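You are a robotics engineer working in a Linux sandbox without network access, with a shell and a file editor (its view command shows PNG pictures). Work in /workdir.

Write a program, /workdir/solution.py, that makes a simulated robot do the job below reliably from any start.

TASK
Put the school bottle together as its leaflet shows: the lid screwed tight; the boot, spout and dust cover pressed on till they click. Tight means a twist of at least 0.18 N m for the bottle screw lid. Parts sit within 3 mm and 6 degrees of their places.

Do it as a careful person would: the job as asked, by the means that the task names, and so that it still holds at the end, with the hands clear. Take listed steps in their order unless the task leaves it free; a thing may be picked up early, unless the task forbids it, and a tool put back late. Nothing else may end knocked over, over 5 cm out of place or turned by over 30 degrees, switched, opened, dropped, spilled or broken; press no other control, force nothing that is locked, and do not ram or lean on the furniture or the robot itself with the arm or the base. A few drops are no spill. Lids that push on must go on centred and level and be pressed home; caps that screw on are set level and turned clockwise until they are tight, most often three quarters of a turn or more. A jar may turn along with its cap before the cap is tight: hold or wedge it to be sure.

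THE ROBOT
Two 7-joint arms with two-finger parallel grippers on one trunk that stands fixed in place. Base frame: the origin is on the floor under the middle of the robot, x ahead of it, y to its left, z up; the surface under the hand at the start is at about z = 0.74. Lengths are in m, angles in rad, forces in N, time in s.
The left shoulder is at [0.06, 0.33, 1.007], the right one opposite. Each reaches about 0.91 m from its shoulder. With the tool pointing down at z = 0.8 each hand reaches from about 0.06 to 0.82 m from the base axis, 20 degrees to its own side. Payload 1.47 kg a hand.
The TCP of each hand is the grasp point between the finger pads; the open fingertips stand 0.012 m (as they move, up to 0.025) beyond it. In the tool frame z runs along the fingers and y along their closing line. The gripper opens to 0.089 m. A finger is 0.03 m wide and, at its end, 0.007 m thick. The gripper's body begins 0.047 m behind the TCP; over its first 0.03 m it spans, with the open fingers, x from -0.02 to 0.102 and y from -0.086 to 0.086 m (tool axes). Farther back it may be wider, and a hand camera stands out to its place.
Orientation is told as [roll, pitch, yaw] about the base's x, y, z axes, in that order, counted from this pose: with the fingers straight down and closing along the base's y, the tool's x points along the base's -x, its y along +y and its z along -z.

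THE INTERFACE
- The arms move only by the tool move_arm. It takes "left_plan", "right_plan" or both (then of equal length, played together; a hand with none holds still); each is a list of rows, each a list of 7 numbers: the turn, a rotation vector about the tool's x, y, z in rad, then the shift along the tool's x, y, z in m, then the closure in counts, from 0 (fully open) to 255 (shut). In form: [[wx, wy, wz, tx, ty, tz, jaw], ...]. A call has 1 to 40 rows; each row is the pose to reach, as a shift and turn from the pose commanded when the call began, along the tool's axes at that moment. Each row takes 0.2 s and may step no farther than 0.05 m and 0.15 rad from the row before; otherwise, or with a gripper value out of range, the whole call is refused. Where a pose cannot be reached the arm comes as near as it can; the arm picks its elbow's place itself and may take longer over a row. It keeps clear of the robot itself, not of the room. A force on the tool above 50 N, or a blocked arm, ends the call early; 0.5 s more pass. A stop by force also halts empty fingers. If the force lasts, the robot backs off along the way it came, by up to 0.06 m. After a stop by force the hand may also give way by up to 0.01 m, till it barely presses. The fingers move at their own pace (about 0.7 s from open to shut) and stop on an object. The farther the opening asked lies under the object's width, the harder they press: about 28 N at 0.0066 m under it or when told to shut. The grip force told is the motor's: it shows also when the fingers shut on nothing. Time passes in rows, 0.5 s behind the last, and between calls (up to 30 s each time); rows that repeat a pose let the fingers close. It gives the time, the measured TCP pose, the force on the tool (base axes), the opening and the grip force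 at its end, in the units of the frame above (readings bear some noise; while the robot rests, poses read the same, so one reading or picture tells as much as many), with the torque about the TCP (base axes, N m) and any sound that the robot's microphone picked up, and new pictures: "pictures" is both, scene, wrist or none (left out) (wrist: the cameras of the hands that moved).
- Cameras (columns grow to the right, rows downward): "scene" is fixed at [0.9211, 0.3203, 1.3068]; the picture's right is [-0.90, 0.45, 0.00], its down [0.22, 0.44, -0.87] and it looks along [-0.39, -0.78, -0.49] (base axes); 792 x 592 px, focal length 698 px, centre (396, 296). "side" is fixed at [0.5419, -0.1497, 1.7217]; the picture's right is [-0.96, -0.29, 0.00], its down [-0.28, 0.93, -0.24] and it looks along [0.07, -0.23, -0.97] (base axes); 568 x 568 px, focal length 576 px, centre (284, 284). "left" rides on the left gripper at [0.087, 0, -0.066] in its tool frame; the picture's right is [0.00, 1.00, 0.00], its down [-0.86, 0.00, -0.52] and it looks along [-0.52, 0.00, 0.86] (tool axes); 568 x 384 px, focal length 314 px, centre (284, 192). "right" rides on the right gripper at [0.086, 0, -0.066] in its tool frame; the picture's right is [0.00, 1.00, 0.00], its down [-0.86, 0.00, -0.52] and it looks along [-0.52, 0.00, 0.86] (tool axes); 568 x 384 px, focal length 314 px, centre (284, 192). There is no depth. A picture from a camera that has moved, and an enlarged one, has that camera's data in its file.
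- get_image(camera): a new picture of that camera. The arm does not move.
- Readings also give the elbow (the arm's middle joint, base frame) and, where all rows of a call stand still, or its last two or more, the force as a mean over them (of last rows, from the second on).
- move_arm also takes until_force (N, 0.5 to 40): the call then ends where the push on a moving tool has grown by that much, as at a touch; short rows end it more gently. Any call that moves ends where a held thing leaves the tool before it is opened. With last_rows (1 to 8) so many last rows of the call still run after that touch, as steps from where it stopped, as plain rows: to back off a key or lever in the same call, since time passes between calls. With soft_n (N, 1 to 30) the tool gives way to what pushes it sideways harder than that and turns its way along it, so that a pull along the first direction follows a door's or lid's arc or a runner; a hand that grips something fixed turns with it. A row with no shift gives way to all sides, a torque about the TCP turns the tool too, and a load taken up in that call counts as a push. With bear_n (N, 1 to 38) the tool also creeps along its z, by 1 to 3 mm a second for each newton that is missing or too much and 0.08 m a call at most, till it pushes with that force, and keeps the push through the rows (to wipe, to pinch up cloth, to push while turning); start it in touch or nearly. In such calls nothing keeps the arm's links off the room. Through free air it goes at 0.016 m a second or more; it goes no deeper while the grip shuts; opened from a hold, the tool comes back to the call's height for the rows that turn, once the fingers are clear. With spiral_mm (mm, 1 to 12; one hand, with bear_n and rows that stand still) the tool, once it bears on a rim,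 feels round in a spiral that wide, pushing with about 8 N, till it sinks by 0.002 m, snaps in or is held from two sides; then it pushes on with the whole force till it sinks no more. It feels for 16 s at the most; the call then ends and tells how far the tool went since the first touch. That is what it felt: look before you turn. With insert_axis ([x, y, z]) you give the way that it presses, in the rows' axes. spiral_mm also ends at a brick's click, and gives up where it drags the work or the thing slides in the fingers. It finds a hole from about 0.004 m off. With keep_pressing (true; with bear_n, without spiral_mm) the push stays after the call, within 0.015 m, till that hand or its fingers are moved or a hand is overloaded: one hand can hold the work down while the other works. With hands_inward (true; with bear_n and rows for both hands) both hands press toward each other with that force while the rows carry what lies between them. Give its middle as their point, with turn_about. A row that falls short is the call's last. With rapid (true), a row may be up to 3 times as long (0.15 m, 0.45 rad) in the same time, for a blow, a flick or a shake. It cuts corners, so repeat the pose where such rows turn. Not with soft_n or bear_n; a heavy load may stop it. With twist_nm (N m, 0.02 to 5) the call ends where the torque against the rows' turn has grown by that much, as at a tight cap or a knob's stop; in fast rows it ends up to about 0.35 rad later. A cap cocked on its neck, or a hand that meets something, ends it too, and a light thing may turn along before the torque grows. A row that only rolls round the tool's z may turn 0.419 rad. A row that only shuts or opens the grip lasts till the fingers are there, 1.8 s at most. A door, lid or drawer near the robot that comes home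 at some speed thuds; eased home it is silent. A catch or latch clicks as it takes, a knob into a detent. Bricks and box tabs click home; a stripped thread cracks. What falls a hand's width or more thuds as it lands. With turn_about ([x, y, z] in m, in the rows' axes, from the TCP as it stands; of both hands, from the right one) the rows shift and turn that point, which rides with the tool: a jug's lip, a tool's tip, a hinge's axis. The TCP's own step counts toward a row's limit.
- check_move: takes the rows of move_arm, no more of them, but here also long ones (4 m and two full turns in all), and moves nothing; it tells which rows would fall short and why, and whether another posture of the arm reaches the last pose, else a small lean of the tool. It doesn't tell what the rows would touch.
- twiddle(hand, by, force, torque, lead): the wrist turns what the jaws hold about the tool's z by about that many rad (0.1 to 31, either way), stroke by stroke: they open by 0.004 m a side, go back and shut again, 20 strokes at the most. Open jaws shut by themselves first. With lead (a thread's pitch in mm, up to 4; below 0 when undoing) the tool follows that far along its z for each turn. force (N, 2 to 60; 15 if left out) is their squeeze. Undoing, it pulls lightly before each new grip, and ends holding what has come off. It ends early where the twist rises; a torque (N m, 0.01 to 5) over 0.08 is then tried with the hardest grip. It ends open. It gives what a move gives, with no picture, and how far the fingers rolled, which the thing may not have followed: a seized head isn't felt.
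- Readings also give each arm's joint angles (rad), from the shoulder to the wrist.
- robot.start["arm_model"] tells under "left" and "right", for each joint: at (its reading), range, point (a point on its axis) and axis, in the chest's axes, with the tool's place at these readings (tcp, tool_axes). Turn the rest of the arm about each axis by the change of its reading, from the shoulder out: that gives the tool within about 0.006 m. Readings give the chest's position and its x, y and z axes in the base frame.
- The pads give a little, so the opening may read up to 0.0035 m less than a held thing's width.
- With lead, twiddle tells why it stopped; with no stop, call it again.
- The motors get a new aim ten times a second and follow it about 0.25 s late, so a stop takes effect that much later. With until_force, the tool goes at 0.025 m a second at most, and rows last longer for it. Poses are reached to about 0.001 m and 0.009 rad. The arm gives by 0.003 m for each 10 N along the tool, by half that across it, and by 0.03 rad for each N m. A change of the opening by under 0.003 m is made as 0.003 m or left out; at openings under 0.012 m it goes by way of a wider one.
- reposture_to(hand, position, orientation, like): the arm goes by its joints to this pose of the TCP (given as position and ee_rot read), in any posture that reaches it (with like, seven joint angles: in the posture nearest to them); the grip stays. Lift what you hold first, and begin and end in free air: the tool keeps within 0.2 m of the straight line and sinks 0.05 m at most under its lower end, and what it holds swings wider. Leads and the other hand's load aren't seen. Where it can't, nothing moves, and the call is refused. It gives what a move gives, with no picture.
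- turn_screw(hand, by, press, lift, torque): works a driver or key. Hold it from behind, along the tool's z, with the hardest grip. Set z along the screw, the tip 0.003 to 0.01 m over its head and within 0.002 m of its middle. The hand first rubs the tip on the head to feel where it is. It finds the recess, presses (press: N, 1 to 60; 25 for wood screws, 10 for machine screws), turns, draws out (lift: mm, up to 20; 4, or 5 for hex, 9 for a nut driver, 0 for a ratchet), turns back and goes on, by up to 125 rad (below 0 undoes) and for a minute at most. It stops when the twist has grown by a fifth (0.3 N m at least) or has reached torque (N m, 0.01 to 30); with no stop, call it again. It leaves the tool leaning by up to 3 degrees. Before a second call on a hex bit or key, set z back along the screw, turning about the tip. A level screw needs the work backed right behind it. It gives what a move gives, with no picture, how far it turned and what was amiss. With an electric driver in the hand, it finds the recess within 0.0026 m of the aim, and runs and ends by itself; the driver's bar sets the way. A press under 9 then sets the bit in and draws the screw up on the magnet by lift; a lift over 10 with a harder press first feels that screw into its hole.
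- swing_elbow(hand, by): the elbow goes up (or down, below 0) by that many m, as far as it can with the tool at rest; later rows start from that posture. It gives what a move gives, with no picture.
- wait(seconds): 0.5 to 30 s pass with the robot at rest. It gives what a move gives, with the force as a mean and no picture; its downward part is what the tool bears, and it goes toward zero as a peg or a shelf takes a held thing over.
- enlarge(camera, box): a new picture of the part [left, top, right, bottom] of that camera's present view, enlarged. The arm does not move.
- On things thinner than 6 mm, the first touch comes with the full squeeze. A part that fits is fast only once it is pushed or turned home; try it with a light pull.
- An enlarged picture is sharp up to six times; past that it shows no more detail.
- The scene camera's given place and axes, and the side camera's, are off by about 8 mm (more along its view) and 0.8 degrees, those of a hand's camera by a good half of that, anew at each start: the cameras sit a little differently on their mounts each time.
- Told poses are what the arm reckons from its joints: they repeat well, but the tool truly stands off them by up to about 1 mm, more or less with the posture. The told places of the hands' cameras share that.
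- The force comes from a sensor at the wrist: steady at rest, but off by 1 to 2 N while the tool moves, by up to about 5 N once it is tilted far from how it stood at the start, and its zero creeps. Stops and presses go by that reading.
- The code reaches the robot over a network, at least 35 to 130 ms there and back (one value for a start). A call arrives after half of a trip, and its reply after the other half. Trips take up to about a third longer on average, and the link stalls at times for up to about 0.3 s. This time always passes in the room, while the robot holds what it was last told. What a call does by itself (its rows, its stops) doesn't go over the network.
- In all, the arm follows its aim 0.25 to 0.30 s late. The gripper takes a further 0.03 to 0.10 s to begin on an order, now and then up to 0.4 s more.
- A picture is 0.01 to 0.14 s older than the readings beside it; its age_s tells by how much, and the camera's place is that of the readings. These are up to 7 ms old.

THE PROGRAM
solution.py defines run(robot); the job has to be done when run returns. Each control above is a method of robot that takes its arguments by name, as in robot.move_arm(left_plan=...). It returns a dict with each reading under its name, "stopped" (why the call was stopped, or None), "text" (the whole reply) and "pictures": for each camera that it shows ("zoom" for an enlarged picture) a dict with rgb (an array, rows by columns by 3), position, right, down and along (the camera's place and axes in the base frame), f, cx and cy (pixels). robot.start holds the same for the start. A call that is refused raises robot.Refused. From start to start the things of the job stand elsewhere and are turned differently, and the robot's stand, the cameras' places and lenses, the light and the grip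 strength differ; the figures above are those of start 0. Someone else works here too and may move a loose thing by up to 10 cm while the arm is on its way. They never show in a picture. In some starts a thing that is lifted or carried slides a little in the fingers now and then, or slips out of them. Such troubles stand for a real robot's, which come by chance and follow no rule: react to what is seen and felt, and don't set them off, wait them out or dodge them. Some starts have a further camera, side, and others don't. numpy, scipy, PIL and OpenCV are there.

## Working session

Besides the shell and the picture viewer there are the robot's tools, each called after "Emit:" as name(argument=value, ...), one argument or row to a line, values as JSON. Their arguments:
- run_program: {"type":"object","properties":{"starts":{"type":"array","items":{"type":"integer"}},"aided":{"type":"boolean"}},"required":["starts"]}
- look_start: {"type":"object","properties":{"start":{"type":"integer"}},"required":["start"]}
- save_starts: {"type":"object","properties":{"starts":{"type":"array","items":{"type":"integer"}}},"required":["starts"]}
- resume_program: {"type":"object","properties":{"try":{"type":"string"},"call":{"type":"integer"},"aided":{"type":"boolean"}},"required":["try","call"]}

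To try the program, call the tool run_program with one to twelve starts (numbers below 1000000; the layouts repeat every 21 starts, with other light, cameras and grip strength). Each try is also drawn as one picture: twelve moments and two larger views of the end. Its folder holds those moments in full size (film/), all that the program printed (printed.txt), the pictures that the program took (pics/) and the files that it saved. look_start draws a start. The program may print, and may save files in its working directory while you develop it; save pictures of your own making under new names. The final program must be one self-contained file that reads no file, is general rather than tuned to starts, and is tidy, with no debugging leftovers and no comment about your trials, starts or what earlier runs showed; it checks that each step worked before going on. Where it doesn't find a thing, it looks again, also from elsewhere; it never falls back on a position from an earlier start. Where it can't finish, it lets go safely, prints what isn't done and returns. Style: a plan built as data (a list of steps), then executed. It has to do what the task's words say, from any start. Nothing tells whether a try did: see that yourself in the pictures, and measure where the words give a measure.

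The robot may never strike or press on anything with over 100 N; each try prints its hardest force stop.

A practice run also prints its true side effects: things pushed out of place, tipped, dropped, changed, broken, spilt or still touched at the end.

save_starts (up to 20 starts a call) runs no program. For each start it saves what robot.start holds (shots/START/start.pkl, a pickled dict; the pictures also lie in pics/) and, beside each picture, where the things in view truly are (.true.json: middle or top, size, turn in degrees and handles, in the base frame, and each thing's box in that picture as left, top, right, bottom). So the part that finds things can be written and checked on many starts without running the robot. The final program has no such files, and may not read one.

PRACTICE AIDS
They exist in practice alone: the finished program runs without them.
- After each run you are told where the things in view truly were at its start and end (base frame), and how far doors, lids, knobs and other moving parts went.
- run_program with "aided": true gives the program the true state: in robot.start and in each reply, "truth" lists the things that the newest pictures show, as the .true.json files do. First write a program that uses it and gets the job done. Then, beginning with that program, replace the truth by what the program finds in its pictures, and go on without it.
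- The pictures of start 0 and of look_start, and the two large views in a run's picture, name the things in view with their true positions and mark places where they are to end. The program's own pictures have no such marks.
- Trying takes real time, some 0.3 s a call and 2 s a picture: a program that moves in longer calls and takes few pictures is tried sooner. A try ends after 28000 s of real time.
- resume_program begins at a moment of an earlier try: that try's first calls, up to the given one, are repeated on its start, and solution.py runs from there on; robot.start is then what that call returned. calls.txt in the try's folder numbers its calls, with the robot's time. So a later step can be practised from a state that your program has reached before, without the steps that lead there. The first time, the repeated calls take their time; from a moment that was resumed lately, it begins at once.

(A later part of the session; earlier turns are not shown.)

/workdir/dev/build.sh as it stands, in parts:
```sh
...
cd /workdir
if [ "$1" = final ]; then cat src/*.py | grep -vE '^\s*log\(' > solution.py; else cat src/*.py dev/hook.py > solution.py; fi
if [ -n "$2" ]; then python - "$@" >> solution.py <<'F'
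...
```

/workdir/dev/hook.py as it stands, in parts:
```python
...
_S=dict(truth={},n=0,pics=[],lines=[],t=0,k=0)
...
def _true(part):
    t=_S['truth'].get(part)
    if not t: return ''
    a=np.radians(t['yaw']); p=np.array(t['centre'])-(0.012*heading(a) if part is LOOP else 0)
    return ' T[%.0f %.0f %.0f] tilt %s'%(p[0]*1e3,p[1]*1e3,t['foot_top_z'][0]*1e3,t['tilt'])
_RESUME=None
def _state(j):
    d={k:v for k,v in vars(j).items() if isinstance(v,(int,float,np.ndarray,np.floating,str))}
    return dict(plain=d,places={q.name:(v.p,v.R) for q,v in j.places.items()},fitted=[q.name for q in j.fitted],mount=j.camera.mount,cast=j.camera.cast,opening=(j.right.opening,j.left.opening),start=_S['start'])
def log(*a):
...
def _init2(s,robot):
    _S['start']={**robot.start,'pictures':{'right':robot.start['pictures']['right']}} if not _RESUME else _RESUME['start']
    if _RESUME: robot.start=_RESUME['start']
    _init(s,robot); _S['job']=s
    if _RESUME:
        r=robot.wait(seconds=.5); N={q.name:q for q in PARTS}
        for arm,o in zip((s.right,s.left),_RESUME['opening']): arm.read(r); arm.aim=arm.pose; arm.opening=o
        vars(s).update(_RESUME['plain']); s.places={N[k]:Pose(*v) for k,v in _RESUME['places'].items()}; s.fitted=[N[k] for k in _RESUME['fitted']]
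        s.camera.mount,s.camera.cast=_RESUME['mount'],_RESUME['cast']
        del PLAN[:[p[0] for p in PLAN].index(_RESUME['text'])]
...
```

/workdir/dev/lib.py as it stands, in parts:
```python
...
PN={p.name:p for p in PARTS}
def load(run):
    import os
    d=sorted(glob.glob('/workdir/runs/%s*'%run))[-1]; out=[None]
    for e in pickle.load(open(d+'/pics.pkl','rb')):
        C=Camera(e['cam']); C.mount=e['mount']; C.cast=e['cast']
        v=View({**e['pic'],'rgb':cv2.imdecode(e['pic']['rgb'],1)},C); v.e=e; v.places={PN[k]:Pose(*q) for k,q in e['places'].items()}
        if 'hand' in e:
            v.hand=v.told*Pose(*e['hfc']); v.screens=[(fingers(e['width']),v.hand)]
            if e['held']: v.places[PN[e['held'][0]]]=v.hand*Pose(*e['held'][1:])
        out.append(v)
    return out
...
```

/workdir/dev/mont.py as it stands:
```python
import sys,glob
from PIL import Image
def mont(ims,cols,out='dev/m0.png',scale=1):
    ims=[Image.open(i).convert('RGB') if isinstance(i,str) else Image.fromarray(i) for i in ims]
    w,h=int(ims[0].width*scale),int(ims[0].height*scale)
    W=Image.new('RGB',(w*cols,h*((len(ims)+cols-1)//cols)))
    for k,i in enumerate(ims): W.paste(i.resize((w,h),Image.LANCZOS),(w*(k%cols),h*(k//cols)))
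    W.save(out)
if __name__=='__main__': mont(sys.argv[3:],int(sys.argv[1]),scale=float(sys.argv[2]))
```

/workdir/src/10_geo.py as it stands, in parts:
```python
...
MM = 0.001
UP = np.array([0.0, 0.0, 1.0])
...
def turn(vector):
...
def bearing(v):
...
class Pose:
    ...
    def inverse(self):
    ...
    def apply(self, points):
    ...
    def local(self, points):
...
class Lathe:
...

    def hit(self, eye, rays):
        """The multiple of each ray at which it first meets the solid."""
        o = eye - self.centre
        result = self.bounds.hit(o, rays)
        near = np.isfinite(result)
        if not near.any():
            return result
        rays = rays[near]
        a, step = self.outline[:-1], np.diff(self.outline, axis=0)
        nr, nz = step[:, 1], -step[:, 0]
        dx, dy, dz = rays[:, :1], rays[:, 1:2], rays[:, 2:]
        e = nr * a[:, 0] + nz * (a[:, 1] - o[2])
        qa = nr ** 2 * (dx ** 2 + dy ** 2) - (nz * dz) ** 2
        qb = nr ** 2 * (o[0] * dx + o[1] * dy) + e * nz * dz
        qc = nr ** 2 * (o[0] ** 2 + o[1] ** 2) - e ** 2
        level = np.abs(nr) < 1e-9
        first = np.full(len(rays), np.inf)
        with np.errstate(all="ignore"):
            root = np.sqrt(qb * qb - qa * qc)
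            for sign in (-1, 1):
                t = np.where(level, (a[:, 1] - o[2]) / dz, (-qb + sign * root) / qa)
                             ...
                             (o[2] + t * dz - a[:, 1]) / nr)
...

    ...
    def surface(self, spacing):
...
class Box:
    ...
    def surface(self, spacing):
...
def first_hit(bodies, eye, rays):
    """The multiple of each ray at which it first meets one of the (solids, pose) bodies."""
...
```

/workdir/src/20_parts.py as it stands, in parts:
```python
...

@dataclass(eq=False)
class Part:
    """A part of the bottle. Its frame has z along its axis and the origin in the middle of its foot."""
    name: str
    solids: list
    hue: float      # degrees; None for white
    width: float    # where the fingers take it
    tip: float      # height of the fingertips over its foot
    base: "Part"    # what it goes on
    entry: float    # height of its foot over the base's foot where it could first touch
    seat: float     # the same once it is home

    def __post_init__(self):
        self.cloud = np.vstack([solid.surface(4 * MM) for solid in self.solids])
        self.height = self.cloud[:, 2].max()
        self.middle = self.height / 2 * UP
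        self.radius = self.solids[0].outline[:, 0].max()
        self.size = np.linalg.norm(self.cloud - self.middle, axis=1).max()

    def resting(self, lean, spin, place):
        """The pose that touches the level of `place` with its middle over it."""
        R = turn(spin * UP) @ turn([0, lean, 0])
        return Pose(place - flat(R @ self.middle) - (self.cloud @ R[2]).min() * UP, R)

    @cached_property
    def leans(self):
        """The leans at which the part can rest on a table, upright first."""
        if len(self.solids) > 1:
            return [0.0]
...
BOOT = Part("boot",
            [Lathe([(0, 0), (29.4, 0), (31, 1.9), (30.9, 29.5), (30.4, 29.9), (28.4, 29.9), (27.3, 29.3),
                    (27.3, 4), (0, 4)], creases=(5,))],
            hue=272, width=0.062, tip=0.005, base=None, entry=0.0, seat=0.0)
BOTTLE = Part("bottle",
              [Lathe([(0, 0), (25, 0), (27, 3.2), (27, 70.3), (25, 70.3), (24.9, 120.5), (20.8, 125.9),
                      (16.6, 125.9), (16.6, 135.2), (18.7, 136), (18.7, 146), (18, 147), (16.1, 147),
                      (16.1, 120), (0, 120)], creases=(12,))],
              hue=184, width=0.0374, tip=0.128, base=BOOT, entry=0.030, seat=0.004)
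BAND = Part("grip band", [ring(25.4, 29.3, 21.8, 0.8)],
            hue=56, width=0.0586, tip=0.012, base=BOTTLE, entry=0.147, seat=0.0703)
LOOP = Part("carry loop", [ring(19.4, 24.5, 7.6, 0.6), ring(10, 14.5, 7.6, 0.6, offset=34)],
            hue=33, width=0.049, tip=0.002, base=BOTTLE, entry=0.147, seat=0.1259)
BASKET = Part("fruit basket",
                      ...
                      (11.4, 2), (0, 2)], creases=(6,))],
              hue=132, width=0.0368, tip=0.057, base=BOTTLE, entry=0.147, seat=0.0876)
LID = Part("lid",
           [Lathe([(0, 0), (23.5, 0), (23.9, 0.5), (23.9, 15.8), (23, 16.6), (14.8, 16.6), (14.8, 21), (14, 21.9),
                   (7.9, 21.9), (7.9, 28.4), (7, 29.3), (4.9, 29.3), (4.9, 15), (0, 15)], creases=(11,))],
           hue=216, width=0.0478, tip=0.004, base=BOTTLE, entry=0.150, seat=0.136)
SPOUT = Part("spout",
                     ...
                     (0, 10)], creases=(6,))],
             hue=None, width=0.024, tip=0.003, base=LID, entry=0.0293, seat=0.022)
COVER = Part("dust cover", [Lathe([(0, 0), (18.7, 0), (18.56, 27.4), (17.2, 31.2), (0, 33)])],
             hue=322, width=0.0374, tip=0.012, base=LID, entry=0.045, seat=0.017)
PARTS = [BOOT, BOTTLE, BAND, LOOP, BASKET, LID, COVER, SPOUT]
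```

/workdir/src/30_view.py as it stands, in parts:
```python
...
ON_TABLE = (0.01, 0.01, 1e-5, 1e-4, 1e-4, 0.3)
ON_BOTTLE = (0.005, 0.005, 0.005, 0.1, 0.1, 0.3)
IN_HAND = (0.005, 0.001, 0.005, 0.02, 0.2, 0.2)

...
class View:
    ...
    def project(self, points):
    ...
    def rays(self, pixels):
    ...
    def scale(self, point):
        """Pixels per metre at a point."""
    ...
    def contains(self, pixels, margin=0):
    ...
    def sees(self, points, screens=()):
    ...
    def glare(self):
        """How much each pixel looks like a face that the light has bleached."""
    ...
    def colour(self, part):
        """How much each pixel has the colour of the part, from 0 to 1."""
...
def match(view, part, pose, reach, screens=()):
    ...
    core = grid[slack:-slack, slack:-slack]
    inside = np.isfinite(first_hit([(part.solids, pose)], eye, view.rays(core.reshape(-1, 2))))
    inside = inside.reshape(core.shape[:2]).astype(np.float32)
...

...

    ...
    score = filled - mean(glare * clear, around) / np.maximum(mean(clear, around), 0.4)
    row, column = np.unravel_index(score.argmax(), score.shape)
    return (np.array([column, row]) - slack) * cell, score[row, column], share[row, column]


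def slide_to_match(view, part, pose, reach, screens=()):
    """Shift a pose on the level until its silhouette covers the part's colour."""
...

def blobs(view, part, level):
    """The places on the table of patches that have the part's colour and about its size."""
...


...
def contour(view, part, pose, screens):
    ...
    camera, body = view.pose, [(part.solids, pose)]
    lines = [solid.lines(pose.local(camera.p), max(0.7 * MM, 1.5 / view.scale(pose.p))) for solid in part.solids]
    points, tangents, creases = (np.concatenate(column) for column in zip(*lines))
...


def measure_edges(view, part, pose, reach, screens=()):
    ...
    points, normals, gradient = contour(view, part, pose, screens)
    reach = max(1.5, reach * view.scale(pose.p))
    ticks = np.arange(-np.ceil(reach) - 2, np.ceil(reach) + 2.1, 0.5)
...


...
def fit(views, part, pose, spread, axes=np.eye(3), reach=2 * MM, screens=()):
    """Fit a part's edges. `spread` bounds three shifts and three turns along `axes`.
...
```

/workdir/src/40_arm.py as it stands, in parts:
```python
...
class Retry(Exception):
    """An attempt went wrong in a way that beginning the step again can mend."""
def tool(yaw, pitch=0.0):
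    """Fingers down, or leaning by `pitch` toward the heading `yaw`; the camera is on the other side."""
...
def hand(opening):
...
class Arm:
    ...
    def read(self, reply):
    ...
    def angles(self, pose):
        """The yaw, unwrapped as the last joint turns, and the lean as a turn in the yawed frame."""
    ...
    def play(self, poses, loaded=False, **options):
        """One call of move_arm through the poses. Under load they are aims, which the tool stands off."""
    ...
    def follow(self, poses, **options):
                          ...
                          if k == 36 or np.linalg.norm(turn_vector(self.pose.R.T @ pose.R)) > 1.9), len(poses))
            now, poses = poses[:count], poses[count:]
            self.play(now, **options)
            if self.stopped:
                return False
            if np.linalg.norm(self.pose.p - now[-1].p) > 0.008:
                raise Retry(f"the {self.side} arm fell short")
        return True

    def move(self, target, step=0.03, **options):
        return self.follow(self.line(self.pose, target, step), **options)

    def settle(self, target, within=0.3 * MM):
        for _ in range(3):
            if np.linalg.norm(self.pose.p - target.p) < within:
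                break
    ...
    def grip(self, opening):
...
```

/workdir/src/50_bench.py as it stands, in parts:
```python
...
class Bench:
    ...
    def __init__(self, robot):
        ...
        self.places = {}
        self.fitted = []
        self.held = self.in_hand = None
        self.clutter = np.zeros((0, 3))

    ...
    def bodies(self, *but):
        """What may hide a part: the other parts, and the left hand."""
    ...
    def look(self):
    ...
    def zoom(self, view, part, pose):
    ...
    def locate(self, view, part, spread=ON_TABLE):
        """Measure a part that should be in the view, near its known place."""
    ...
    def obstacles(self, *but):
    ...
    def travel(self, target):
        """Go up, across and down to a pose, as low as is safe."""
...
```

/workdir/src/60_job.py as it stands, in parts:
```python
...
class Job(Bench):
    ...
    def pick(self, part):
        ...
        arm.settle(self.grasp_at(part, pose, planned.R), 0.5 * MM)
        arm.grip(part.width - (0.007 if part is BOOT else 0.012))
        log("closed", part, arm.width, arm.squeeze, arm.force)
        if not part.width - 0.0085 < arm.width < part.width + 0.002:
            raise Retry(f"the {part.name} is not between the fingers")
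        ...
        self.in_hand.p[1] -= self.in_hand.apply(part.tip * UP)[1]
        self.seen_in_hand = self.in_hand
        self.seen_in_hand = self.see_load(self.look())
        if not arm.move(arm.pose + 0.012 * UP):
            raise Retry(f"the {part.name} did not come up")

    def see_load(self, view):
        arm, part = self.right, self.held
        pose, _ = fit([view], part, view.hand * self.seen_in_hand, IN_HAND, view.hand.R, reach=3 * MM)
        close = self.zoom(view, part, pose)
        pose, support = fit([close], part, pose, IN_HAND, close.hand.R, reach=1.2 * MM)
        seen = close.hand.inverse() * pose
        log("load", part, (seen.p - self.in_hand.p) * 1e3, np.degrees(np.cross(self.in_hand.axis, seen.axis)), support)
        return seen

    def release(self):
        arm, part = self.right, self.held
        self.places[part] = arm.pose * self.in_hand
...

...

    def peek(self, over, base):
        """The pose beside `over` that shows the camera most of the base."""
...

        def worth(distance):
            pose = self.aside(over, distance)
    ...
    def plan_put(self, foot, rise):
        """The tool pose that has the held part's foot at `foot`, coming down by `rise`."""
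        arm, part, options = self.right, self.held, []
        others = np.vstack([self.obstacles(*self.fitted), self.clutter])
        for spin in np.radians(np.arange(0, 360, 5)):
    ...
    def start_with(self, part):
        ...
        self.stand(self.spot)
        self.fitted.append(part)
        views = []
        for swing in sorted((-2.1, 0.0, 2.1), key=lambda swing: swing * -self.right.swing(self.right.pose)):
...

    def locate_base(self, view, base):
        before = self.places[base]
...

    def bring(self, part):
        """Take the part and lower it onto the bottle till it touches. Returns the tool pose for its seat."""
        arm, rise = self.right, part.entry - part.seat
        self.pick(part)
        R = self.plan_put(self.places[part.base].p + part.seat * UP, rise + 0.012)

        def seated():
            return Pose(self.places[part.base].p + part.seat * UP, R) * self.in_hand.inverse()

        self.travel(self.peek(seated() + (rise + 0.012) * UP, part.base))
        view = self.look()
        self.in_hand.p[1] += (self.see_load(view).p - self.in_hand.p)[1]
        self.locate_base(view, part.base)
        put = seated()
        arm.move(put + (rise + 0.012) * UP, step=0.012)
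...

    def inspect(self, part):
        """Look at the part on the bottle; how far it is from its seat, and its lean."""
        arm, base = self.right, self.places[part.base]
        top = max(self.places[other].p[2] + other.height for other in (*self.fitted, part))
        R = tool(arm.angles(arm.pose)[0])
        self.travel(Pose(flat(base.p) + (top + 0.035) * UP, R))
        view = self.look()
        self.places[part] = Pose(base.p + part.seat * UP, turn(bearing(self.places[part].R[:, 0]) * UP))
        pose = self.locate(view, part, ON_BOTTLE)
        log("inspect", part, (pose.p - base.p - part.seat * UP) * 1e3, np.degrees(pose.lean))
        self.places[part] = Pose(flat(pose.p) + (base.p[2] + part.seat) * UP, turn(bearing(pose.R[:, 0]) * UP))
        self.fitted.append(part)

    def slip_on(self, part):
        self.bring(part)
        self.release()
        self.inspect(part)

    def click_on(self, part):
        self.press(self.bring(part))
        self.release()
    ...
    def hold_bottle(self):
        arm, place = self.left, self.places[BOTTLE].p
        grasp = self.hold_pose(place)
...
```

View /workdir/dev/m0.png

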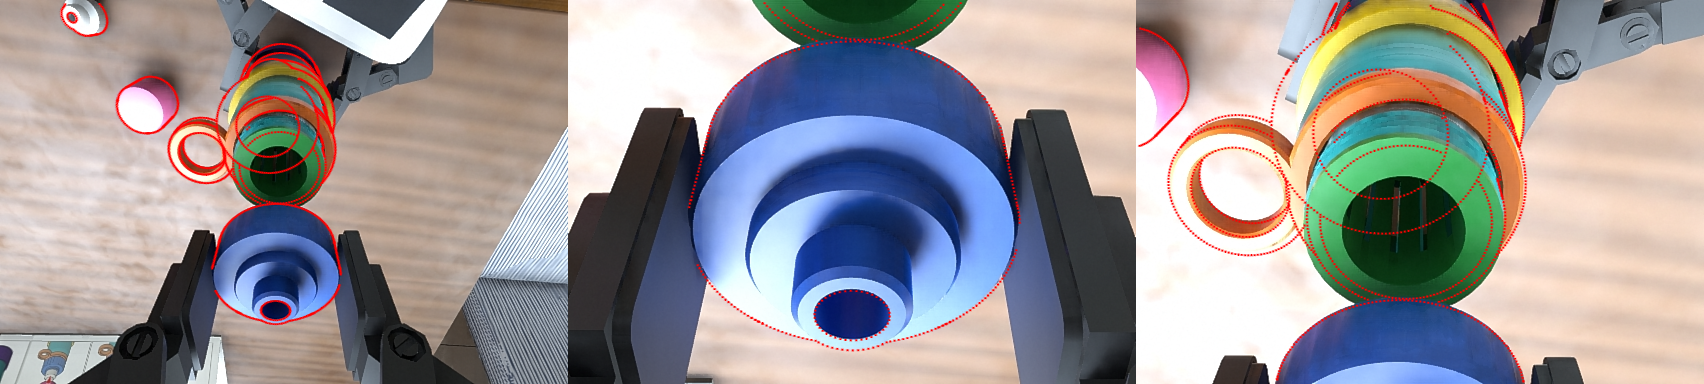

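```bash
cd /workdir; cat > dev/ed.py <<'E'
import re
def sub(f,a,b):
    f='/workdir/'+f; s=open(f).read(); assert s.count(a)==1,(f,a,s.count(a)); open(f,'w').write(s.replace(a,b))
def between(f,a,z,b):
    """replace from the start of a up to (not including) z"""
    f='/workdir/'+f; s=open(f).read(); assert s.count(a)==1,(f,a,s.count(a)); i=s.index(a); j=s.index(z,i+len(a)) if z else len(s); open(f,'w').write(s[:i]+b+s[j:])
G,P,V,A,B,J,H='src/10_geo.py','src/20_parts.py','src/30_view.py','src/40_arm.py','src/50_bench.py','src/60_job.py','dev/hook.py'
E
cd dev; python - <<'E'
from ed import *
sub(G,'''    def hit(self, eye, rays):
        """The multiple of each ray at which it first meets the solid."""''','''    def moved(self, pose):
        """The solid, carried along by an upright pose."""
        solid = copy.copy(self)
        solid.centre = pose.apply(self.centre)
        return solid

    def hit(self, eye, rays):
        """The multiple of each ray at which it first meets the solid."""''')
between(P,'@dataclass(eq=False)','    def resting','''@dataclass(eq=False)
class Part:
    """A part of the bottle. Its frame has z along its axis and the origin in the middle of its foot."""
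    name: str
    solids: list
    hue: float          # degrees; None for white
    width: float = 0.0  # where the fingers take it
    tip: float = 0.0    # height of the fingertips over its foot
    entry: float = 0.0  # height of its foot over the table where it could first touch the parts before it
    seat: float = 0.0   # the same once it is home
    play: float = 0.0   # how far it can shift sideways once it is home

    def __post_init__(self):
        self.members, self.firm = {self: Pose()}, self.solids
        self.cloud = np.vstack([solid.surface(4 * MM) for solid in self.solids])
        self.height = self.cloud[:, 2].max()
        self.middle = self.height / 2 * UP
        self.size = np.linalg.norm(self.cloud - self.middle, axis=1).max()

    def plus(self, part, pose):
        """This part with another one on it, as one body. Only its firm solids tell where it is."""
        added = [solid.moved(pose) for solid in part.solids]
        both = Part("assembled bottle", self.solids + added, BOTTLE.hue)
        both.members = {**self.members, part: pose}
        both.firm = self.firm + ([] if part.play > MM else added)
        return both

''')
sub(P,'tip=0.005, base=None, entry=0.0, seat=0.0)','tip=0.005)')
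sub(P,'base=BOOT, entry=0.030, seat=0.004','entry=0.030, seat=0.004')
sub(P,'base=BOTTLE, entry=0.147, seat=0.0703','entry=0.151, seat=0.0743, play=0.0005')
sub(P,'base=BOTTLE, entry=0.147, seat=0.1259','entry=0.151, seat=0.1299, play=0.0028')
sub(P,'base=BOTTLE, entry=0.147, seat=0.0876','entry=0.151, seat=0.0916, play=0.0016')
sub(P,'base=BOTTLE, entry=0.150, seat=0.136','entry=0.154, seat=0.140')
sub(P,'base=LID, entry=0.0293, seat=0.022','entry=0.1693, seat=0.162')
sub(P,'base=LID, entry=0.045, seat=0.017','entry=0.185, seat=0.157')
between(V,'''    inside = np.isfinite(first_hit([(part.solids, pose)], eye, view.rays(core''','''    row, column = np.unravel''','''    depths = np.array([first_hit([(member.solids, pose * place)], eye, view.rays(core.reshape(-1, 2)))
                       for member, place in part.members.items()]).reshape(-1, *core.shape[:2])
    inside = np.isfinite(depths.min(0)).astype(np.float32)
    around = cv2.dilate(inside, cv2.getStructuringElement(cv2.MORPH_ELLIPSE, (7, 7))) - inside
    depth = first_hit([*view.screens, *screens], eye, view.rays(grid.reshape(-1, 2))).reshape(grid.shape[:2])
    clear = (view.contains(grid) & (depth > view.pose.local(middle)[2])).astype(np.float32)

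    def sampled(image):
        return clear * cv2.remap(image, grid.astype(np.float32), None, cv2.INTER_LINEAR)

    def mean(images, masks):
        total = sum(cv2.matchTemplate(image, mask, cv2.TM_CCORR) for image, mask in zip(images, masks))
        return total / max(np.sum(masks), 1)

    masks = [inside * (depths.argmin(0) == k) for k in range(len(depths))]
    likes = [sampled(view.colour(member)) for member in part.members]
    glares = np.maximum(likes, 0.8 * sampled(view.glare))
    share = mean([clear], [inside])
    filled = np.minimum(mean(glares, masks), 5 * mean(likes, masks)) / np.maximum(share, 0.4)
    score = filled - mean([glares.max(0)], [around]) / np.maximum(mean([clear], [around]), 0.4)
''')
sub(V,'''1.5 / view.scale(pose.p))) for solid in part.solids]''','''1.5 / view.scale(pose.p))) for solid in part.firm]''')
sub(V,'reach = max(1.5, reach * view.scale(pose.p))','reach = max(1.5, reach * view.scale(pose.apply(part.middle)))')
sub(V,'''def blobs(view''','''def coverage(view, part, pose, screens=()):
    """The share of what should show of a part that has its colour, or is bleached."""
    points = pose.apply(part.cloud)
    column, row = view.project(points[view.sees(points, [*screens, (part.solids, pose)])]).round().astype(int).T
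    like = view.colour(part)[row, column]
    return min(np.maximum(like, view.glare[row, column]).sum(), 5 * like.sum()) / max(len(like), 1)


def blobs(view''')
sub(V,'''IN_HAND = (0.005, 0.001, 0.005, 0.02, 0.2, 0.2)''','''STILL_IN_HAND = (0.0003, 0.001, 1e-5, 0.01, 1e-4, 0.1)
SLID_IN_HAND = (0.005, 0.001, 0.005, 0.02, 0.2, 0.2)''')
sub(B,'        self.fitted = []\n','        self.work = None\n')
between(J,'''        self.seen_in_hand = self.in_hand''','''    def release''','''        if not arm.move(arm.pose + 0.012 * UP):
            raise Retry(f"the {part.name} did not come up")

    def see_load(self, view):
        """Measure how the held part sits in the fingers now."""
        part = self.held
        slid, _ = fit([view], part, view.hand * self.in_hand, SLID_IN_HAND, view.hand.R, reach=4 * MM)
        close = self.zoom(view, part, slid)
        slid, support = fit([close], part, slid, SLID_IN_HAND, close.hand.R, reach=1.2 * MM)
        still, still_support = fit([close], part, close.hand * self.in_hand, STILL_IN_HAND, close.hand.R, reach=1.5 * MM)
        log("load", part, *[x for q in (close.hand.inverse() * slid, close.hand.inverse() * still) for x in ((q.p - self.in_hand.p) * 1e3, np.degrees(np.cross(self.in_hand.axis, q.axis)))], support, still_support, coverage(view, part, slid), coverage(view, part, still))
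        self.in_hand = close.hand.inverse() * (slid if support > still_support + 0.1 else still)

''')
between(J,'    def peek(','        def worth','''    def peek(self, over):
        """The pose beside `over` that shows the camera most of the work."""
        work = self.work
        points = self.places[work].apply(work.cloud[work.cloud[:, 2] > work.height - 0.03])

''')
sub(J,'self.obstacles(*self.fitted)','self.obstacles(self.work)')
sub(J,'''        self.fitted.append(part)
        views = []''','''        self.work = part
        views = []''')
between(J,'    def locate_base','        put = seated()','''    def bring(self, part):
        """Take the part and lower it onto the work till it touches. Returns the tool pose for its seat."""
        arm, rise = self.right, part.entry - part.seat
        self.pick(part)
        R = self.plan_put(self.places[self.work].p + part.seat * UP, rise + 0.012)

        def seated():
            return Pose(self.places[self.work].p + part.seat * UP, R) * self.in_hand.inverse()

        self.travel(self.peek(seated() + (rise + 0.012) * UP))
        view = self.look()
        self.see_load(view)
        self.locate(view, self.work)
''')
between(J,'    def inspect','    def slip_on','''    def inspect(self, part):
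        """Look whether the part is home, and count it to the work."""
        arm, work, foot = self.right, self.work, self.places[self.work]
        seat = Pose(part.seat * UP, turn(bearing(foot.R.T @ self.places[part].R[:, 0]) * UP))
        both = work.plus(part, seat)
        self.travel(Pose(foot.p + (both.height + 0.035) * UP, tool(arm.angles(arm.pose)[0])))
        view, screens = self.look(), self.bodies(work, part)
        foot, score = slide_to_match(view, both, foot, 0.012, screens)
        foot, _ = fit([view], both, foot, ON_TABLE, reach=3 * MM, screens=screens)
        close = self.zoom(view, both, foot)
        foot, support = fit([close], both, foot, ON_TABLE, reach=1.2 * MM, screens=screens)
        screens.append((work.solids, foot))
        free, free_support = fit([close], part, foot * seat, ON_BOTTLE, reach=MM + part.play, screens=screens)
        pose, part_support = fit([close], part, foot * seat, ON_TABLE, reach=MM + part.play, screens=screens)
        log("inspect", part, foot, score, support, "free", (free.p - foot.p - seat.p) * 1e3, np.degrees(free.lean), free_support, "level", (pose.p - foot.p - seat.p) * 1e3, part_support, "cover", coverage(view, part, pose, screens))
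        del self.places[work], self.places[part]
        self.work = work.plus(part, foot.inverse() * pose if part.play > MM else seat)
        self.places[self.work] = foot

''')
sub(J,'arm, place = self.left, self.places[BOTTLE].p','arm, place = self.left, self.places[self.work].p')
sub(H,"fitted=[q.name for q in j.fitted]","work=_work(j)")
sub(H,"def _state(j):","def _work(j): return j.work and [(q.name,v.p,v.R) for q,v in j.work.members.items()]\ndef _state(j):")
sub(H,"vars(s).update(_RESUME['plain']); s.places","""for k,(n,p,R) in enumerate(_RESUME['work'] or []): s.work=s.work.plus(N[n],Pose(p,R)) if k else N[n]
        if s.work: N[s.work.name]=s.work
        vars(s).update(_RESUME['plain']); s.places""")
sub(H,"; s.fitted=[N[k] for k in _RESUME['fitted']]","")
sub(H,"hand=1,","hand=1,work=_work(j),")
sub(H,"    t=_S['truth'].get(part)\n","    t=_S['truth'].get(part if part in PARTS else BOTTLE)\n")
sub('dev/lib.py',"v.places={PN[k]:Pose(*q) for k,q in e['places'].items()}","""N=dict(PN); w=None
        for k,(n,p,R) in enumerate(e.get('work') or []): w=w.plus(N[n],Pose(p,R)) if k else N[n]
        if w: N[w.name]=w
        v.work=w; v.places={N[k]:Pose(*q) for k,q in e['places'].items()}""")
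E
cd ..; dev/build.sh
```

```text
 1276 62772 solution.py
```

Emit:
run_program(
  starts=[4],
  aided=true,
)

```text
start 4: the program ran to its end; ended at 81 s after 36 calls; force stops 0; side effects: kid boot is still touched; picture: runs/021_start4/film.png
truly, at the start (base frame, m): bottle boot middle [0.638, -0.386, 0.755], turned -122.0 degrees; grip band middle [0.558, -0.552, 0.751], turned -66.0 degrees; carry loop middle [0.452, -0.471, 0.744], turned -145.0 degrees; fruit basket insert middle [0.698, -0.271, 0.771], turned -61.0 degrees; school bottle middle [0.747, -0.152, 0.813], turned -116.0 degrees; bottle screw lid middle [0.552, -0.434, 0.755], turned -120.0 degrees; drinking spout middle [0.514, -0.258, 0.752], turned -111.0 degrees; dust cover middle [0.583, -0.27, 0.757], turned -129.0 degrees; green felt marker middle [0.302, -0.588, 0.748], turned -41.0 degrees; pink felt marker middle [0.338, -0.624, 0.748], turned -48.0 degrees; red felt marker middle [0.382, -0.669, 0.748], turned -43.0 degrees; blue felt marker middle [0.419, -0.705, 0.748], turned -49.0 degrees; yellow marker cap middle [0.238, -0.692, 0.759], turned -45.0 degrees; purple marker cap middle [0.194, -0.648, 0.759], turned -45.0 degrees; pink marker cap middle [0.198, -0.731, 0.759], turned -45.0 degrees; red marker cap middle [0.154, -0.687, 0.759], turned -45.0 degrees
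truly, at the end (base frame, m): bottle boot middle [0.638, -0.386, 0.755], turned -123.0 degrees; grip band middle [0.558, -0.552, 0.751], turned -66.0 degrees; carry loop middle [0.452, -0.471, 0.744], turned -145.0 degrees; fruit basket insert middle [0.698, -0.271, 0.771], turned -61.0 degrees; school bottle middle [0.747, -0.152, 0.813], turned -116.0 degrees; bottle screw lid middle [0.552, -0.434, 0.755], turned -120.0 degrees; drinking spout middle [0.514, -0.258, 0.752], turned -111.0 degrees; dust cover middle [0.583, -0.27, 0.757], turned -129.0 degrees; school bottle leaflet middle [0.777, -0.676, 0.873], turned -131.0 degrees; red felt marker middle [0.382, -0.669, 0.748], turned -43.0 degrees; pink felt marker middle [0.338, -0.624, 0.748], turned -48.0 degrees; blue felt marker middle [0.419, -0.705, 0.748], turned -49.0 degrees; green felt marker middle [0.302, -0.588, 0.748], turned -41.0 degrees; packed supply bin middle [0.673, 0.43, 0.906], turned -51.0 degrees; backpack middle [0.632, 0.379, 0.796], turned 135.0 degrees
Traceback (most recent call last):
  File "solution.py", line 1273, in run
    try: _run(_Proxy(robot))
         ~~~~^^^^^^^^^^^^^^^
  File "solution.py", line 1213, in run
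    action(job, *arguments)
    ~~~~~~^^^^^^^^^^^^^^^^^
  File "solution.py", line 1055, in start_with
    self.pick(part)
    ~~~~~~~~~^^^^^^
  File "solution.py", line 976, in pick
    raise Retry(f"the {part.name} did not come up")
<run_path>.Retry: the boot did not come up
```

```bash
cd /workdir; tail -n 9 runs/021*/log.txt | cut -c1-330; tail -n 6 runs/021*/calls.txt | cut -c1-300
```

```text
 18/4   table 0.0000
 19/4   == stand the boot on the clear spot
 19/4   grasp boot 0.60 [0.00 0.00 0.00] 0.0180
 26/6   locate boot [638.3 -386.4 740.0] 0.91 0.98 T[638 -386 740] tilt 0
 31/8   locate boot [638.2 -386.5 740.0] 0.95 0.95 T[638 -386 740] tilt 0
 35/8   closed boot 0.0551 5.50 [-1.20 0.10 2.80]
 36/8      ! stopped in row 1 (right hand): the held thing left the tool; the commanded pose is now the measured one
 36/8   Traceback (most recent call last): |   File "solution.py", line 1273, in run |     try: _run(_Proxy(robot)) |          ~~~~^^^^^^^^^^^^^^^ |   File "solution.py
cpu 32
31 76.0 s enlarge
32 77.2 s move_arm
33 78.2 s move_arm
34 79.3 s move_arm
35 80.3 s move_arm
36 81.2 s move_arm
```

```bash
cd /workdir; cat > solution.py <<'E'
def run(robot):
    def mv(z,o,n=1):
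        r=robot.move_arm(right_plan=[[0,0,0,0,0,z,255*(1-o/.0889)]]*n)
        print(z,o,r['right_gripper_width'],r['right_gripper_force'],r['right_wrist_force'],r['stopped'])
    mv(0,.055,3)
    for o in (.051,.047,.043):
        mv(0,o); mv(0,o,3); mv(-.012,o); mv(0,o,3); robot.get_image(camera='right'); mv(.012,o)
    mv(0,.08); robot.get_image(camera='right')
E
```

```text
(no output)
```

Emit:
resume_program(
  try="021_start4",
  call=35,
)

```text
start 4: the program ran to its end; ended at 100 s after 21 calls; force stops 0; side effects: none; picture: runs/022_start4/film.png
truly, at the start (base frame, m): bottle boot middle [0.638, -0.386, 0.755], turned -122.0 degrees; grip band middle [0.558, -0.552, 0.751], turned -66.0 degrees; carry loop middle [0.452, -0.471, 0.744], turned -145.0 degrees; fruit basket insert middle [0.698, -0.271, 0.771], turned -61.0 degrees; school bottle middle [0.747, -0.152, 0.813], turned -116.0 degrees; bottle screw lid middle [0.552, -0.434, 0.755], turned -120.0 degrees; drinking spout middle [0.514, -0.258, 0.752], turned -111.0 degrees; dust cover middle [0.583, -0.27, 0.757], turned -129.0 degrees; green felt marker middle [0.302, -0.588, 0.748], turned -41.0 degrees; pink felt marker middle [0.338, -0.624, 0.748], turned -48.0 degrees; red felt marker middle [0.382, -0.669, 0.748], turned -43.0 degrees; blue felt marker middle [0.419, -0.705, 0.748], turned -49.0 degrees; yellow marker cap middle [0.238, -0.692, 0.759], turned -45.0 degrees; purple marker cap middle [0.194, -0.648, 0.759], turned -45.0 degrees; pink marker cap middle [0.198, -0.731, 0.759], turned -45.0 degrees; red marker cap middle [0.154, -0.687, 0.759], turned -45.0 degrees
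truly, at the end (base frame, m): bottle boot middle [0.638, -0.386, 0.755], turned -124.0 degrees; grip band middle [0.558, -0.552, 0.751], turned -66.0 degrees; carry loop middle [0.452, -0.471, 0.744], turned -145.0 degrees; fruit basket insert middle [0.698, -0.271, 0.771], turned -61.0 degrees; school bottle middle [0.747, -0.152, 0.813], turned -116.0 degrees; bottle screw lid middle [0.552, -0.434, 0.755], turned -120.0 degrees; drinking spout middle [0.514, -0.258, 0.752], turned -111.0 degrees; dust cover middle [0.583, -0.27, 0.757], turned -129.0 degrees; school bottle leaflet middle [0.777, -0.676, 0.873], turned -131.0 degrees; red felt marker middle [0.382, -0.669, 0.748], turned -43.0 degrees; pink felt marker middle [0.338, -0.624, 0.748], turned -48.0 degrees; blue felt marker middle [0.419, -0.705, 0.748], turned -49.0 degrees; green felt marker middle [0.302, -0.588, 0.748], turned -41.0 degrees; packed supply bin middle [0.673, 0.43, 0.906], turned -51.0 degrees; backpack middle [0.632, 0.379, 0.796], turned 135.0 degrees
0 0.055 0.0567 7.9 [-0.9, 0.1, 1.1] stopped in row 3 (right hand): the held thing left the tool; the commanded pose is now the measured one
0 0.051 0.0513 7.1 [-1.2, -0.3, 3.0] None
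0 0.051 0.0543 11.9 [-0.3, 0.1, 0.2] stopped in row 3 (right hand): the held thing left the tool; the commanded pose is now the measured one
-0.012 0.051 0.0521 9.2 [-0.3, 0.2, 0.6] None
0 0.051 0.0521 17.6 [-0.3, 0.0, 0.0] None
0.012 0.051 0.0532 8.1 [-1.8, -0.5, 10.9] None
0 0.047 0.0497 8.6 [0.0, 0.3, 8.0] None
0 0.047 0.0497 8.6 [0.0, 0.3, 8.2] None
-0.012 0.047 0.0491 8.5 [-0.4, 0.0, -0.2] None
0 0.047 0.0491 7.2 [-0.4, -0.1, -0.1] None
0.012 0.047 0.0497 8.8 [-3.7, 0.0, 6.7] None
0 0.043 0.0464 14.5 [-1.8, 0.1, 6.3] None
0 0.043 0.0464 13.9 [0.7, 0.2, 4.8] None
-0.012 0.043 0.0459 13.7 [-0.4, -0.4, -0.3] None
0 0.043 0.0459 13.3 [-0.3, -0.1, -0.1] None
0.012 0.043 0.0464 14.0 [-2.3, -0.4, 4.9] None
0 0.08 0.0799 0.0 [-0.3, 0.0, 0.3] None
```

```bash
cd /workdir; python dev/mont.py 4 0.7 $(ls runs/022*/pics/*right.png | tail -n 4)
```

```text
(no output)
```

View /workdir/dev/m0.png

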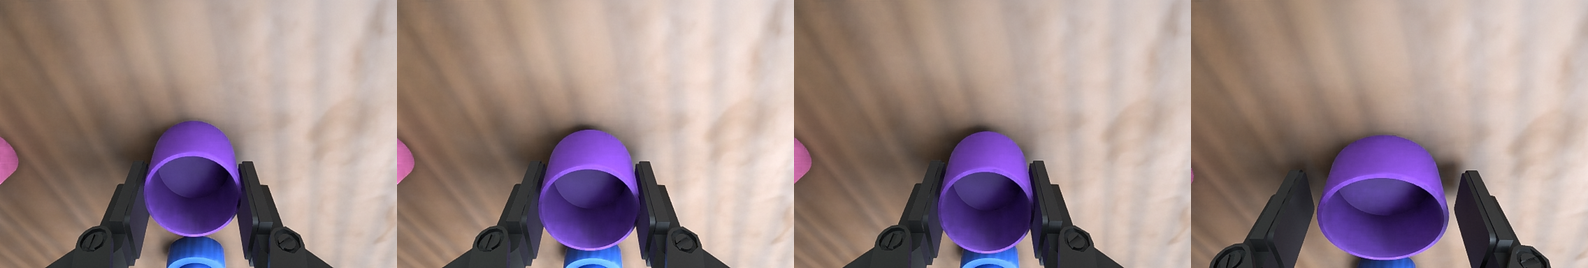

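```bash
cd /workdir/dev; python - <<'E'
from ed import *
sub(J,'''arm.grip(part.width - (0.007 if part is BOOT else 0.012))''','''arm.grip(part.width - (0.018 if part is BOOT else 0.012))''')
sub(J,'''if not part.width - 0.0085 < arm.width < part.width + 0.002:''','''if arm.squeeze < 3 or not arm.opening < arm.width < part.width + 0.002:''')
between(A,'''            now, poses = poses[:count], poses[count:]''','''        return True''','''            now, poses = poses[:count], poses[count:]
            self.play(now, **options)
            if self.stopped and "left the tool" in self.stopped:
                self.play([self.pose] * 3)
                if self.squeeze < 3:
                    raise Retry("what was held has slipped out")
                passed = np.argmin([np.linalg.norm(self.pose.p - pose.p) + 0.2 * np.abs(self.pose.R - pose.R).max()
                                    for pose in now])
                poses = now[passed:] + poses
            elif self.stopped:
                return False
            elif np.linalg.norm(self.pose.p - now[-1].p) > 0.008:
                raise Retry(f"the {self.side} arm fell short")
''')
E
cd ..; dev/build.sh
```

```text
 1283 63212 solution.py
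```

Emit:
run_program(
  starts=[4],
  aided=true,
)

```text
start 4: the program ran to its end; ended at 550 s after 372 calls; force stops 0; side effects: none; picture: runs/023_start4/film.png
truly, at the start (base frame, m): bottle boot middle [0.638, -0.386, 0.755], turned -122.0 degrees; grip band middle [0.558, -0.552, 0.751], turned -66.0 degrees; carry loop middle [0.452, -0.471, 0.744], turned -145.0 degrees; fruit basket insert middle [0.698, -0.271, 0.771], turned -61.0 degrees; school bottle middle [0.747, -0.152, 0.813], turned -116.0 degrees; bottle screw lid middle [0.552, -0.434, 0.755], turned -120.0 degrees; drinking spout middle [0.514, -0.258, 0.752], turned -111.0 degrees; dust cover middle [0.583, -0.27, 0.757], turned -129.0 degrees; green felt marker middle [0.302, -0.588, 0.748], turned -41.0 degrees; pink felt marker middle [0.338, -0.624, 0.748], turned -48.0 degrees; red felt marker middle [0.382, -0.669, 0.748], turned -43.0 degrees; blue felt marker middle [0.419, -0.705, 0.748], turned -49.0 degrees; yellow marker cap middle [0.238, -0.692, 0.759], turned -45.0 degrees; purple marker cap middle [0.194, -0.648, 0.759], turned -45.0 degrees; pink marker cap middle [0.198, -0.731, 0.759], turned -45.0 degrees; red marker cap middle [0.154, -0.687, 0.759], turned -45.0 degrees
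truly, at the end (base frame, m): bottle boot middle [0.64, -0.181, 0.755], turned -91.0 degrees; grip band middle [0.639, -0.182, 0.825], turned -28.0 degrees; carry loop middle [0.632, -0.191, 0.873], turned -129.0 degrees; fruit basket insert middle [0.64, -0.181, 0.862], turned -69.0 degrees; school bottle middle [0.64, -0.181, 0.818], turned -116.0 degrees; bottle screw lid middle [0.64, -0.181, 0.895], turned 89.0 degrees; drinking spout middle [0.64, -0.181, 0.915], turned -104.0 degrees; dust cover middle [0.64, -0.181, 0.914], turned -120.0 degrees; packed supply bin middle [0.673, 0.43, 0.906], turned -51.0 degrees; backpack middle [0.632, 0.379, 0.796], turned 135.0 degrees
```

```bash
cd /workdir; sed -n '15,$p' runs/023*/log.txt | grep -vE 'locate|grasp|left_joint' | cut -c1-230
```

```text
 32/8   closed boot 0.0481 10.70 [-0.6 -0.4 3.6]
 37/8   stand [0.20 -0.51 0.31] 0.0467
 59/14  mount [2.5 0.3 -5.2 -5.6 1.5 -5.7]
 59/14  == press the bottle into the boot
 72/18  closed bottle 0.0373 28.60 [-0.50 -0.10 0.20]
 79/20  load bottle [-0.38 -0.12 -0.29] [-0.12 -0.09 0.02] [-0.41 -0.14 -0.02] [-0.11 0.00 0.02] 0.96 0.94 0.91 0.92
 85/21  lowered bottle [-0.06 -0.10 1.22] [-0.40 0.00 0.60] 0.0373
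 86/21  press [0.24 -0.00 1.22] [0.16 2.10 -0.22] [-1.1 -0.5 3.5]
 87/21  press [0.34 0.50 1.22] [0.99 1.55 -0.22] [-1.9 -0.7 7.5]
 88/21  press [0.44 0.30 1.22] [0.99 1.55 -0.22] [-2.5 -0.4 10.2]
 89/21  press [0.34 0.40 1.12] [-1.7 -2.6 11.0] [-2.8 0.0 13.9]
 90/21  press [0.84 0.70 0.92] [1.4 -7.0 -3.3] [-3.0 0.0 16.5]
 91/21  press [1.14 -0.10 0.92] [3.1 -8.1 -3.3] [-2.2 0.6 18.5]
 92/21  press [1.34 0.20 0.72] [1.7 -8.3 -1.5] [-2.0 0.2 21.9]
 93/21  press [0.34 -0.20 -1.48] [-0.0 -3.7 -3.0] [-1.9 0.2 22.2]
 94/21  press [0.34 0.10 -1.68] [-0.1 -0.1 8.5] [-1.6 0.4 24.3]
 95/21     ! heard: snap
 95/21  press [-0.26 0.10 -2.88] [-0.1 -0.1 3.5] [-3.2 -0.3 28.0]
102/23  inspect bottle [639.5 -180.3 740.0] 0.93 0.89 free [-0.23 -0.33 0.14] 0.10 0.89 level [-0.05 -0.03 0.00] 0.89 cover 0.95 T[640 -180 744] tilt 0
102/23  == slide the grip band down the bottle
114/27  closed grip band 0.0589 28.10 [-0.10 -0.40 0.60]
121/29  load grip band [0.67 -0.45 -0.69] [-0.03 0.63 0.00] [-0.06 -0.52 -0.01] [-0.24 0.02 0.00] 0.74 0.66 0.95 0.97
128/30  lowered grip band [0.01 0.26 0.12] [-0.20 -0.20 0.70] 0.0589
134/32  inspect grip band [639.3 -180.0 740.0] 0.83 0.77 free [-0.62 -0.32 -0.19] 1.07 0.83 level [-0.48 -0.11 0.00] 0.82 cover 0.92 T[639 -180 814] tilt 0
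134/32  == lay the carry loop round the neck
148/36  closed carry loop 0.0483 28.00 [0.10 -0.20 0.60]
155/38  load carry loop [-0.53 -0.45 0.17] [-0.07 -0.53 -0.00] [-0.35 -0.44 -0.00] [-0.02 0.00 0.00] 0.81 0.81 0.72 0.71
161/39  lowered carry loop [0.26 -0.17 -0.28] [1.10 0.00 2.80] 0.0483
167/41  inspect carry loop [639.5 -180.3 740.0] 0.85 0.81 free [-0.59 0.15 -1.04] 0.77 0.66 level [-1.07 -0.43 -0.00] 0.70 cover 0.67 T[639 -180 869] tilt 0
167/41  == hang the fruit basket in the mouth
182/45  closed fruit basket 0.0356 28.20 [0.20 -0.30 0.70]
189/47  load fruit basket [0.03 -0.49 -0.27] [0.05 -0.00 0.00] [-0.20 -0.49 -0.00] [0.05 0.00 0.00] 0.98 0.99 0.83 0.84
195/48  lowered fruit basket [0.6 -0.2 3.0] [0.10 -0.50 1.00] 0.0356
201/50  inspect fruit basket [639.3 -180.0 740.0] 0.59 0.63 free [0.55 -1.08 -0.16] 0.53 1.00 level [0.27 -0.84 -0.00] 0.98 cover 0.76 T[640 -181 831] tilt 0
201/50  == hold the bottle
207/50  left [-0.03 -0.15 -1.03] [-1.50 0.70 -2.70] None
211/50  == screw the lid tight
225/54  closed lid 0.0481 28.50 [0.20 -0.30 0.50]
234/56  load lid [0.28 -0.47 -0.03] [-0.01 -0.10 0.00] [0.26 -0.47 -0.00] [-0.00 -0.00 0.00] 0.87 0.86 0.85 0.86
240/57  lowered lid [0.3 0.3 6.0] [0.10 -0.80 0.70] 0.0481
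244/57  turn 0.80 [-0.0 0.3 5.4] [-0.7 -2.0 10.4] [0.04 0.37 0.03] [-0.32 -0.15 0.10] False
245/57  turn 1.60 [-0.0 0.2 5.0] [-1.5 -1.3 9.4] [0.08 0.01 0.03] [-0.32 -0.15 0.10] False
246/57  turn 2.40 [-0.3 -0.5 4.6] [-0.5 0.9 8.5] [0.06 -0.02 0.03] [-0.32 -0.15 0.10] False
247/57  turn 3.20 [-0.3 -0.3 4.2] [-0.2 1.2 8.6] [-0.02 0.12 0.03] [-0.32 -0.15 0.10] False
248/57  turn 4.00 [-0.8 -0.5 4.1] [1.2 1.4 8.1] [0.01 0.05 0.03] [-0.32 -0.15 0.10] False
249/57  turn 4.80 [-0.3 0.0 3.7] [1.4 1.2 7.3] [0.10 0.04 0.03] [-0.32 -0.15 0.10] False
258/57  regrip 0.0475 [0.70 0.00 0.80] [0.09 0.06 -0.01]
259/57  turn 5.60 [-0.8 0.0 4.6] [0.30 1.00 0.20] [0.06 0.05 0.01] [-0.32 -0.15 0.10] False
260/57  turn 6.40 [-0.4 -0.3 4.3] [0.90 1.20 0.30] [0.09 0.06 0.00] [-0.32 -0.15 0.10] False
261/57  turn 7.20 [0.1 -0.3 3.8] [1.60 1.20 0.40] [0.05 0.07 0.00] [-0.32 -0.15 0.10] False
262/57  turn 8.00 [-0.4 -1.1 3.8] [2.30 0.90 0.30] [0.02 0.11 0.03] [-0.32 -0.15 0.10] False
263/57  turn 8.80 [-0.9 -0.4 3.2] [3.00 -1.00 0.30] [0.02 0.00 0.03] [-0.32 -0.15 0.10] False
264/57  turn 9.60 [-0.61 -0.39 2.72] [0.60 -0.90 0.10] [0.11 0.02 -0.01] [-0.32 -0.15 0.10] False
265/57  turn 10.10 [-0.81 0.51 2.72] [-0.50 -0.20 0.20] [0.08 0.05 0.01] [-0.32 -0.15 0.10] False
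274/57  regrip 0.0475 [0.40 -0.40 0.40] [0.05 0.12 -0.01]
275/57  turn 10.90 [-0.61 0.01 2.22] [0.70 -0.10 0.60] [0.07 0.08 -0.02] [-0.32 -0.15 0.10] False
276/57  turn 11.70 [-0.71 -0.19 1.92] [1.00 -0.10 0.40] [0.01 0.08 0.02] [-0.32 -0.15 0.10] False
277/57  turn 12.50 [-0.61 0.21 1.72] [0.30 0.40 0.30] [-0.21 0.05 0.01] [-0.32 -0.15 0.10] False
278/57  turn 13.30 [-0.91 -0.29 1.62] [0.60 0.20 0.30] [0.07 0.08 0.73] [-0.32 -0.15 0.10] False
279/57  relaxed [1.70 0.10 0.30] [0.10 0.15 0.40]
285/59  inspect lid [638.4 -180.7 740.0] 0.68 0.75 free [0.16 -0.09 0.07] 0.55 0.92 level [0.06 0.01 -0.00] 0.93 cover 0.90 T[639 -181 880] tilt 0
285/59  == let go of the bottle
290/59  == press the spout on
303/63  closed spout 0.0240 28.00 [0.10 -0.60 0.60]
310/65  load spout [0.73 -0.53 -0.33] [0.07 0.36 0.00] [0.31 -0.52 -0.01] [-0.01 0.01 0.00] 0.91 0.90 0.88 0.91
316/66  lowered spout [0.16 0.61 1.12] [0.40 -0.60 1.10] 0.0240
317/66  press [0.16 0.61 1.02] [-1.1 -3.0 5.5] [0.0 0.1 4.9]
318/66  press [0.16 0.41 1.02] [0.4 -7.7 -3.4] [0.2 -0.2 7.5]
319/66  press [0.86 0.31 1.22] [2.7 -1.1 -3.4] [-0.3 -0.5 10.1]
320/66  press [0.76 0.31 1.22] [-0.8 -5.2 5.6] [-0.2 0.2 13.5]
321/66  press [0.46 0.21 1.22] [2.9 -6.5 -3.4] [0.8 -0.3 16.0]
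322/66  press [0.86 0.51 1.12] [-1.1 -3.0 5.5] [0.0 -0.6 19.2]
323/66  press [0.76 0.31 1.02] [5.4 -8.4 -3.4] [0.1 -0.1 22.2]
324/66  press [0.26 0.21 -0.48] [2.9 -6.5 -3.4] [1.3 0.1 23.0]
325/66  press [-0.14 0.31 -2.68] [1.40 -1.74 1.55] [1.1 -0.3 24.1]
326/66  press [0.06 0.21 -2.78] [1.7 -4.0 3.6] [0.1 0.1 27.4]
327/66  press [0.16 0.31 -2.78] [0.7 -3.6 3.6] [-1.4 -0.5 30.5]
328/66     ! heard: snap
328/66  press [0.6 0.6 -3.4] [0.5 1.7 -3.5] [-3.2 -0.9 34.7]
329/66     ! heard: pop
334/68  inspect spout [639.5 -181.1 740.0] 0.63 0.71 free [0.21 0.02 1.63] 0.16 1.00 level [-1.10 0.47 0.00] 0.89 cover 0.99 T[640 -181 903] tilt 0
334/68  == press the dust cover on
348/72  closed dust cover 0.0348 22.90 [0.60 -0.50 0.30]
355/74  load dust cover [-0.47 -0.43 -2.21] [0.4 -13.1 -0.1] [-0.18 0.26 -0.01] [0.41 -0.09 0.00] 0.71 0.67 0.98 0.97
361/75  lowered dust cover [-0.50 0.43 0.93] [0.60 -0.20 1.00] 0.0373
362/75  press [0.60 0.13 0.83] [1.33 1.25 -1.19] [-0.5 -0.1 4.8]
363/75  press [0.20 0.13 0.73] [2.11 -1.65 0.82] [0.1 0.2 7.3]
364/75  press [0.40 0.23 0.63] [1.7 -3.8 0.8] [-0.5 0.1 9.8]
365/75  press [0.30 0.23 0.53] [3.7 -7.4 0.8] [-0.7 0.4 13.2]
366/75     ! heard: snap
366/75  press [-0.00 0.43 -0.47] [0.62 0.02 0.81] [-1.4 0.4 15.4]
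372/77  inspect dust cover [639.5 -180.7 740.0] 0.52 0.64 free [-0.00 -0.48 0.89] 0.10 1.00 level [-0.12 0.01 0.00] 0.98 cover 0.88 T[640 -181 897] tilt 0
cpu 61
```

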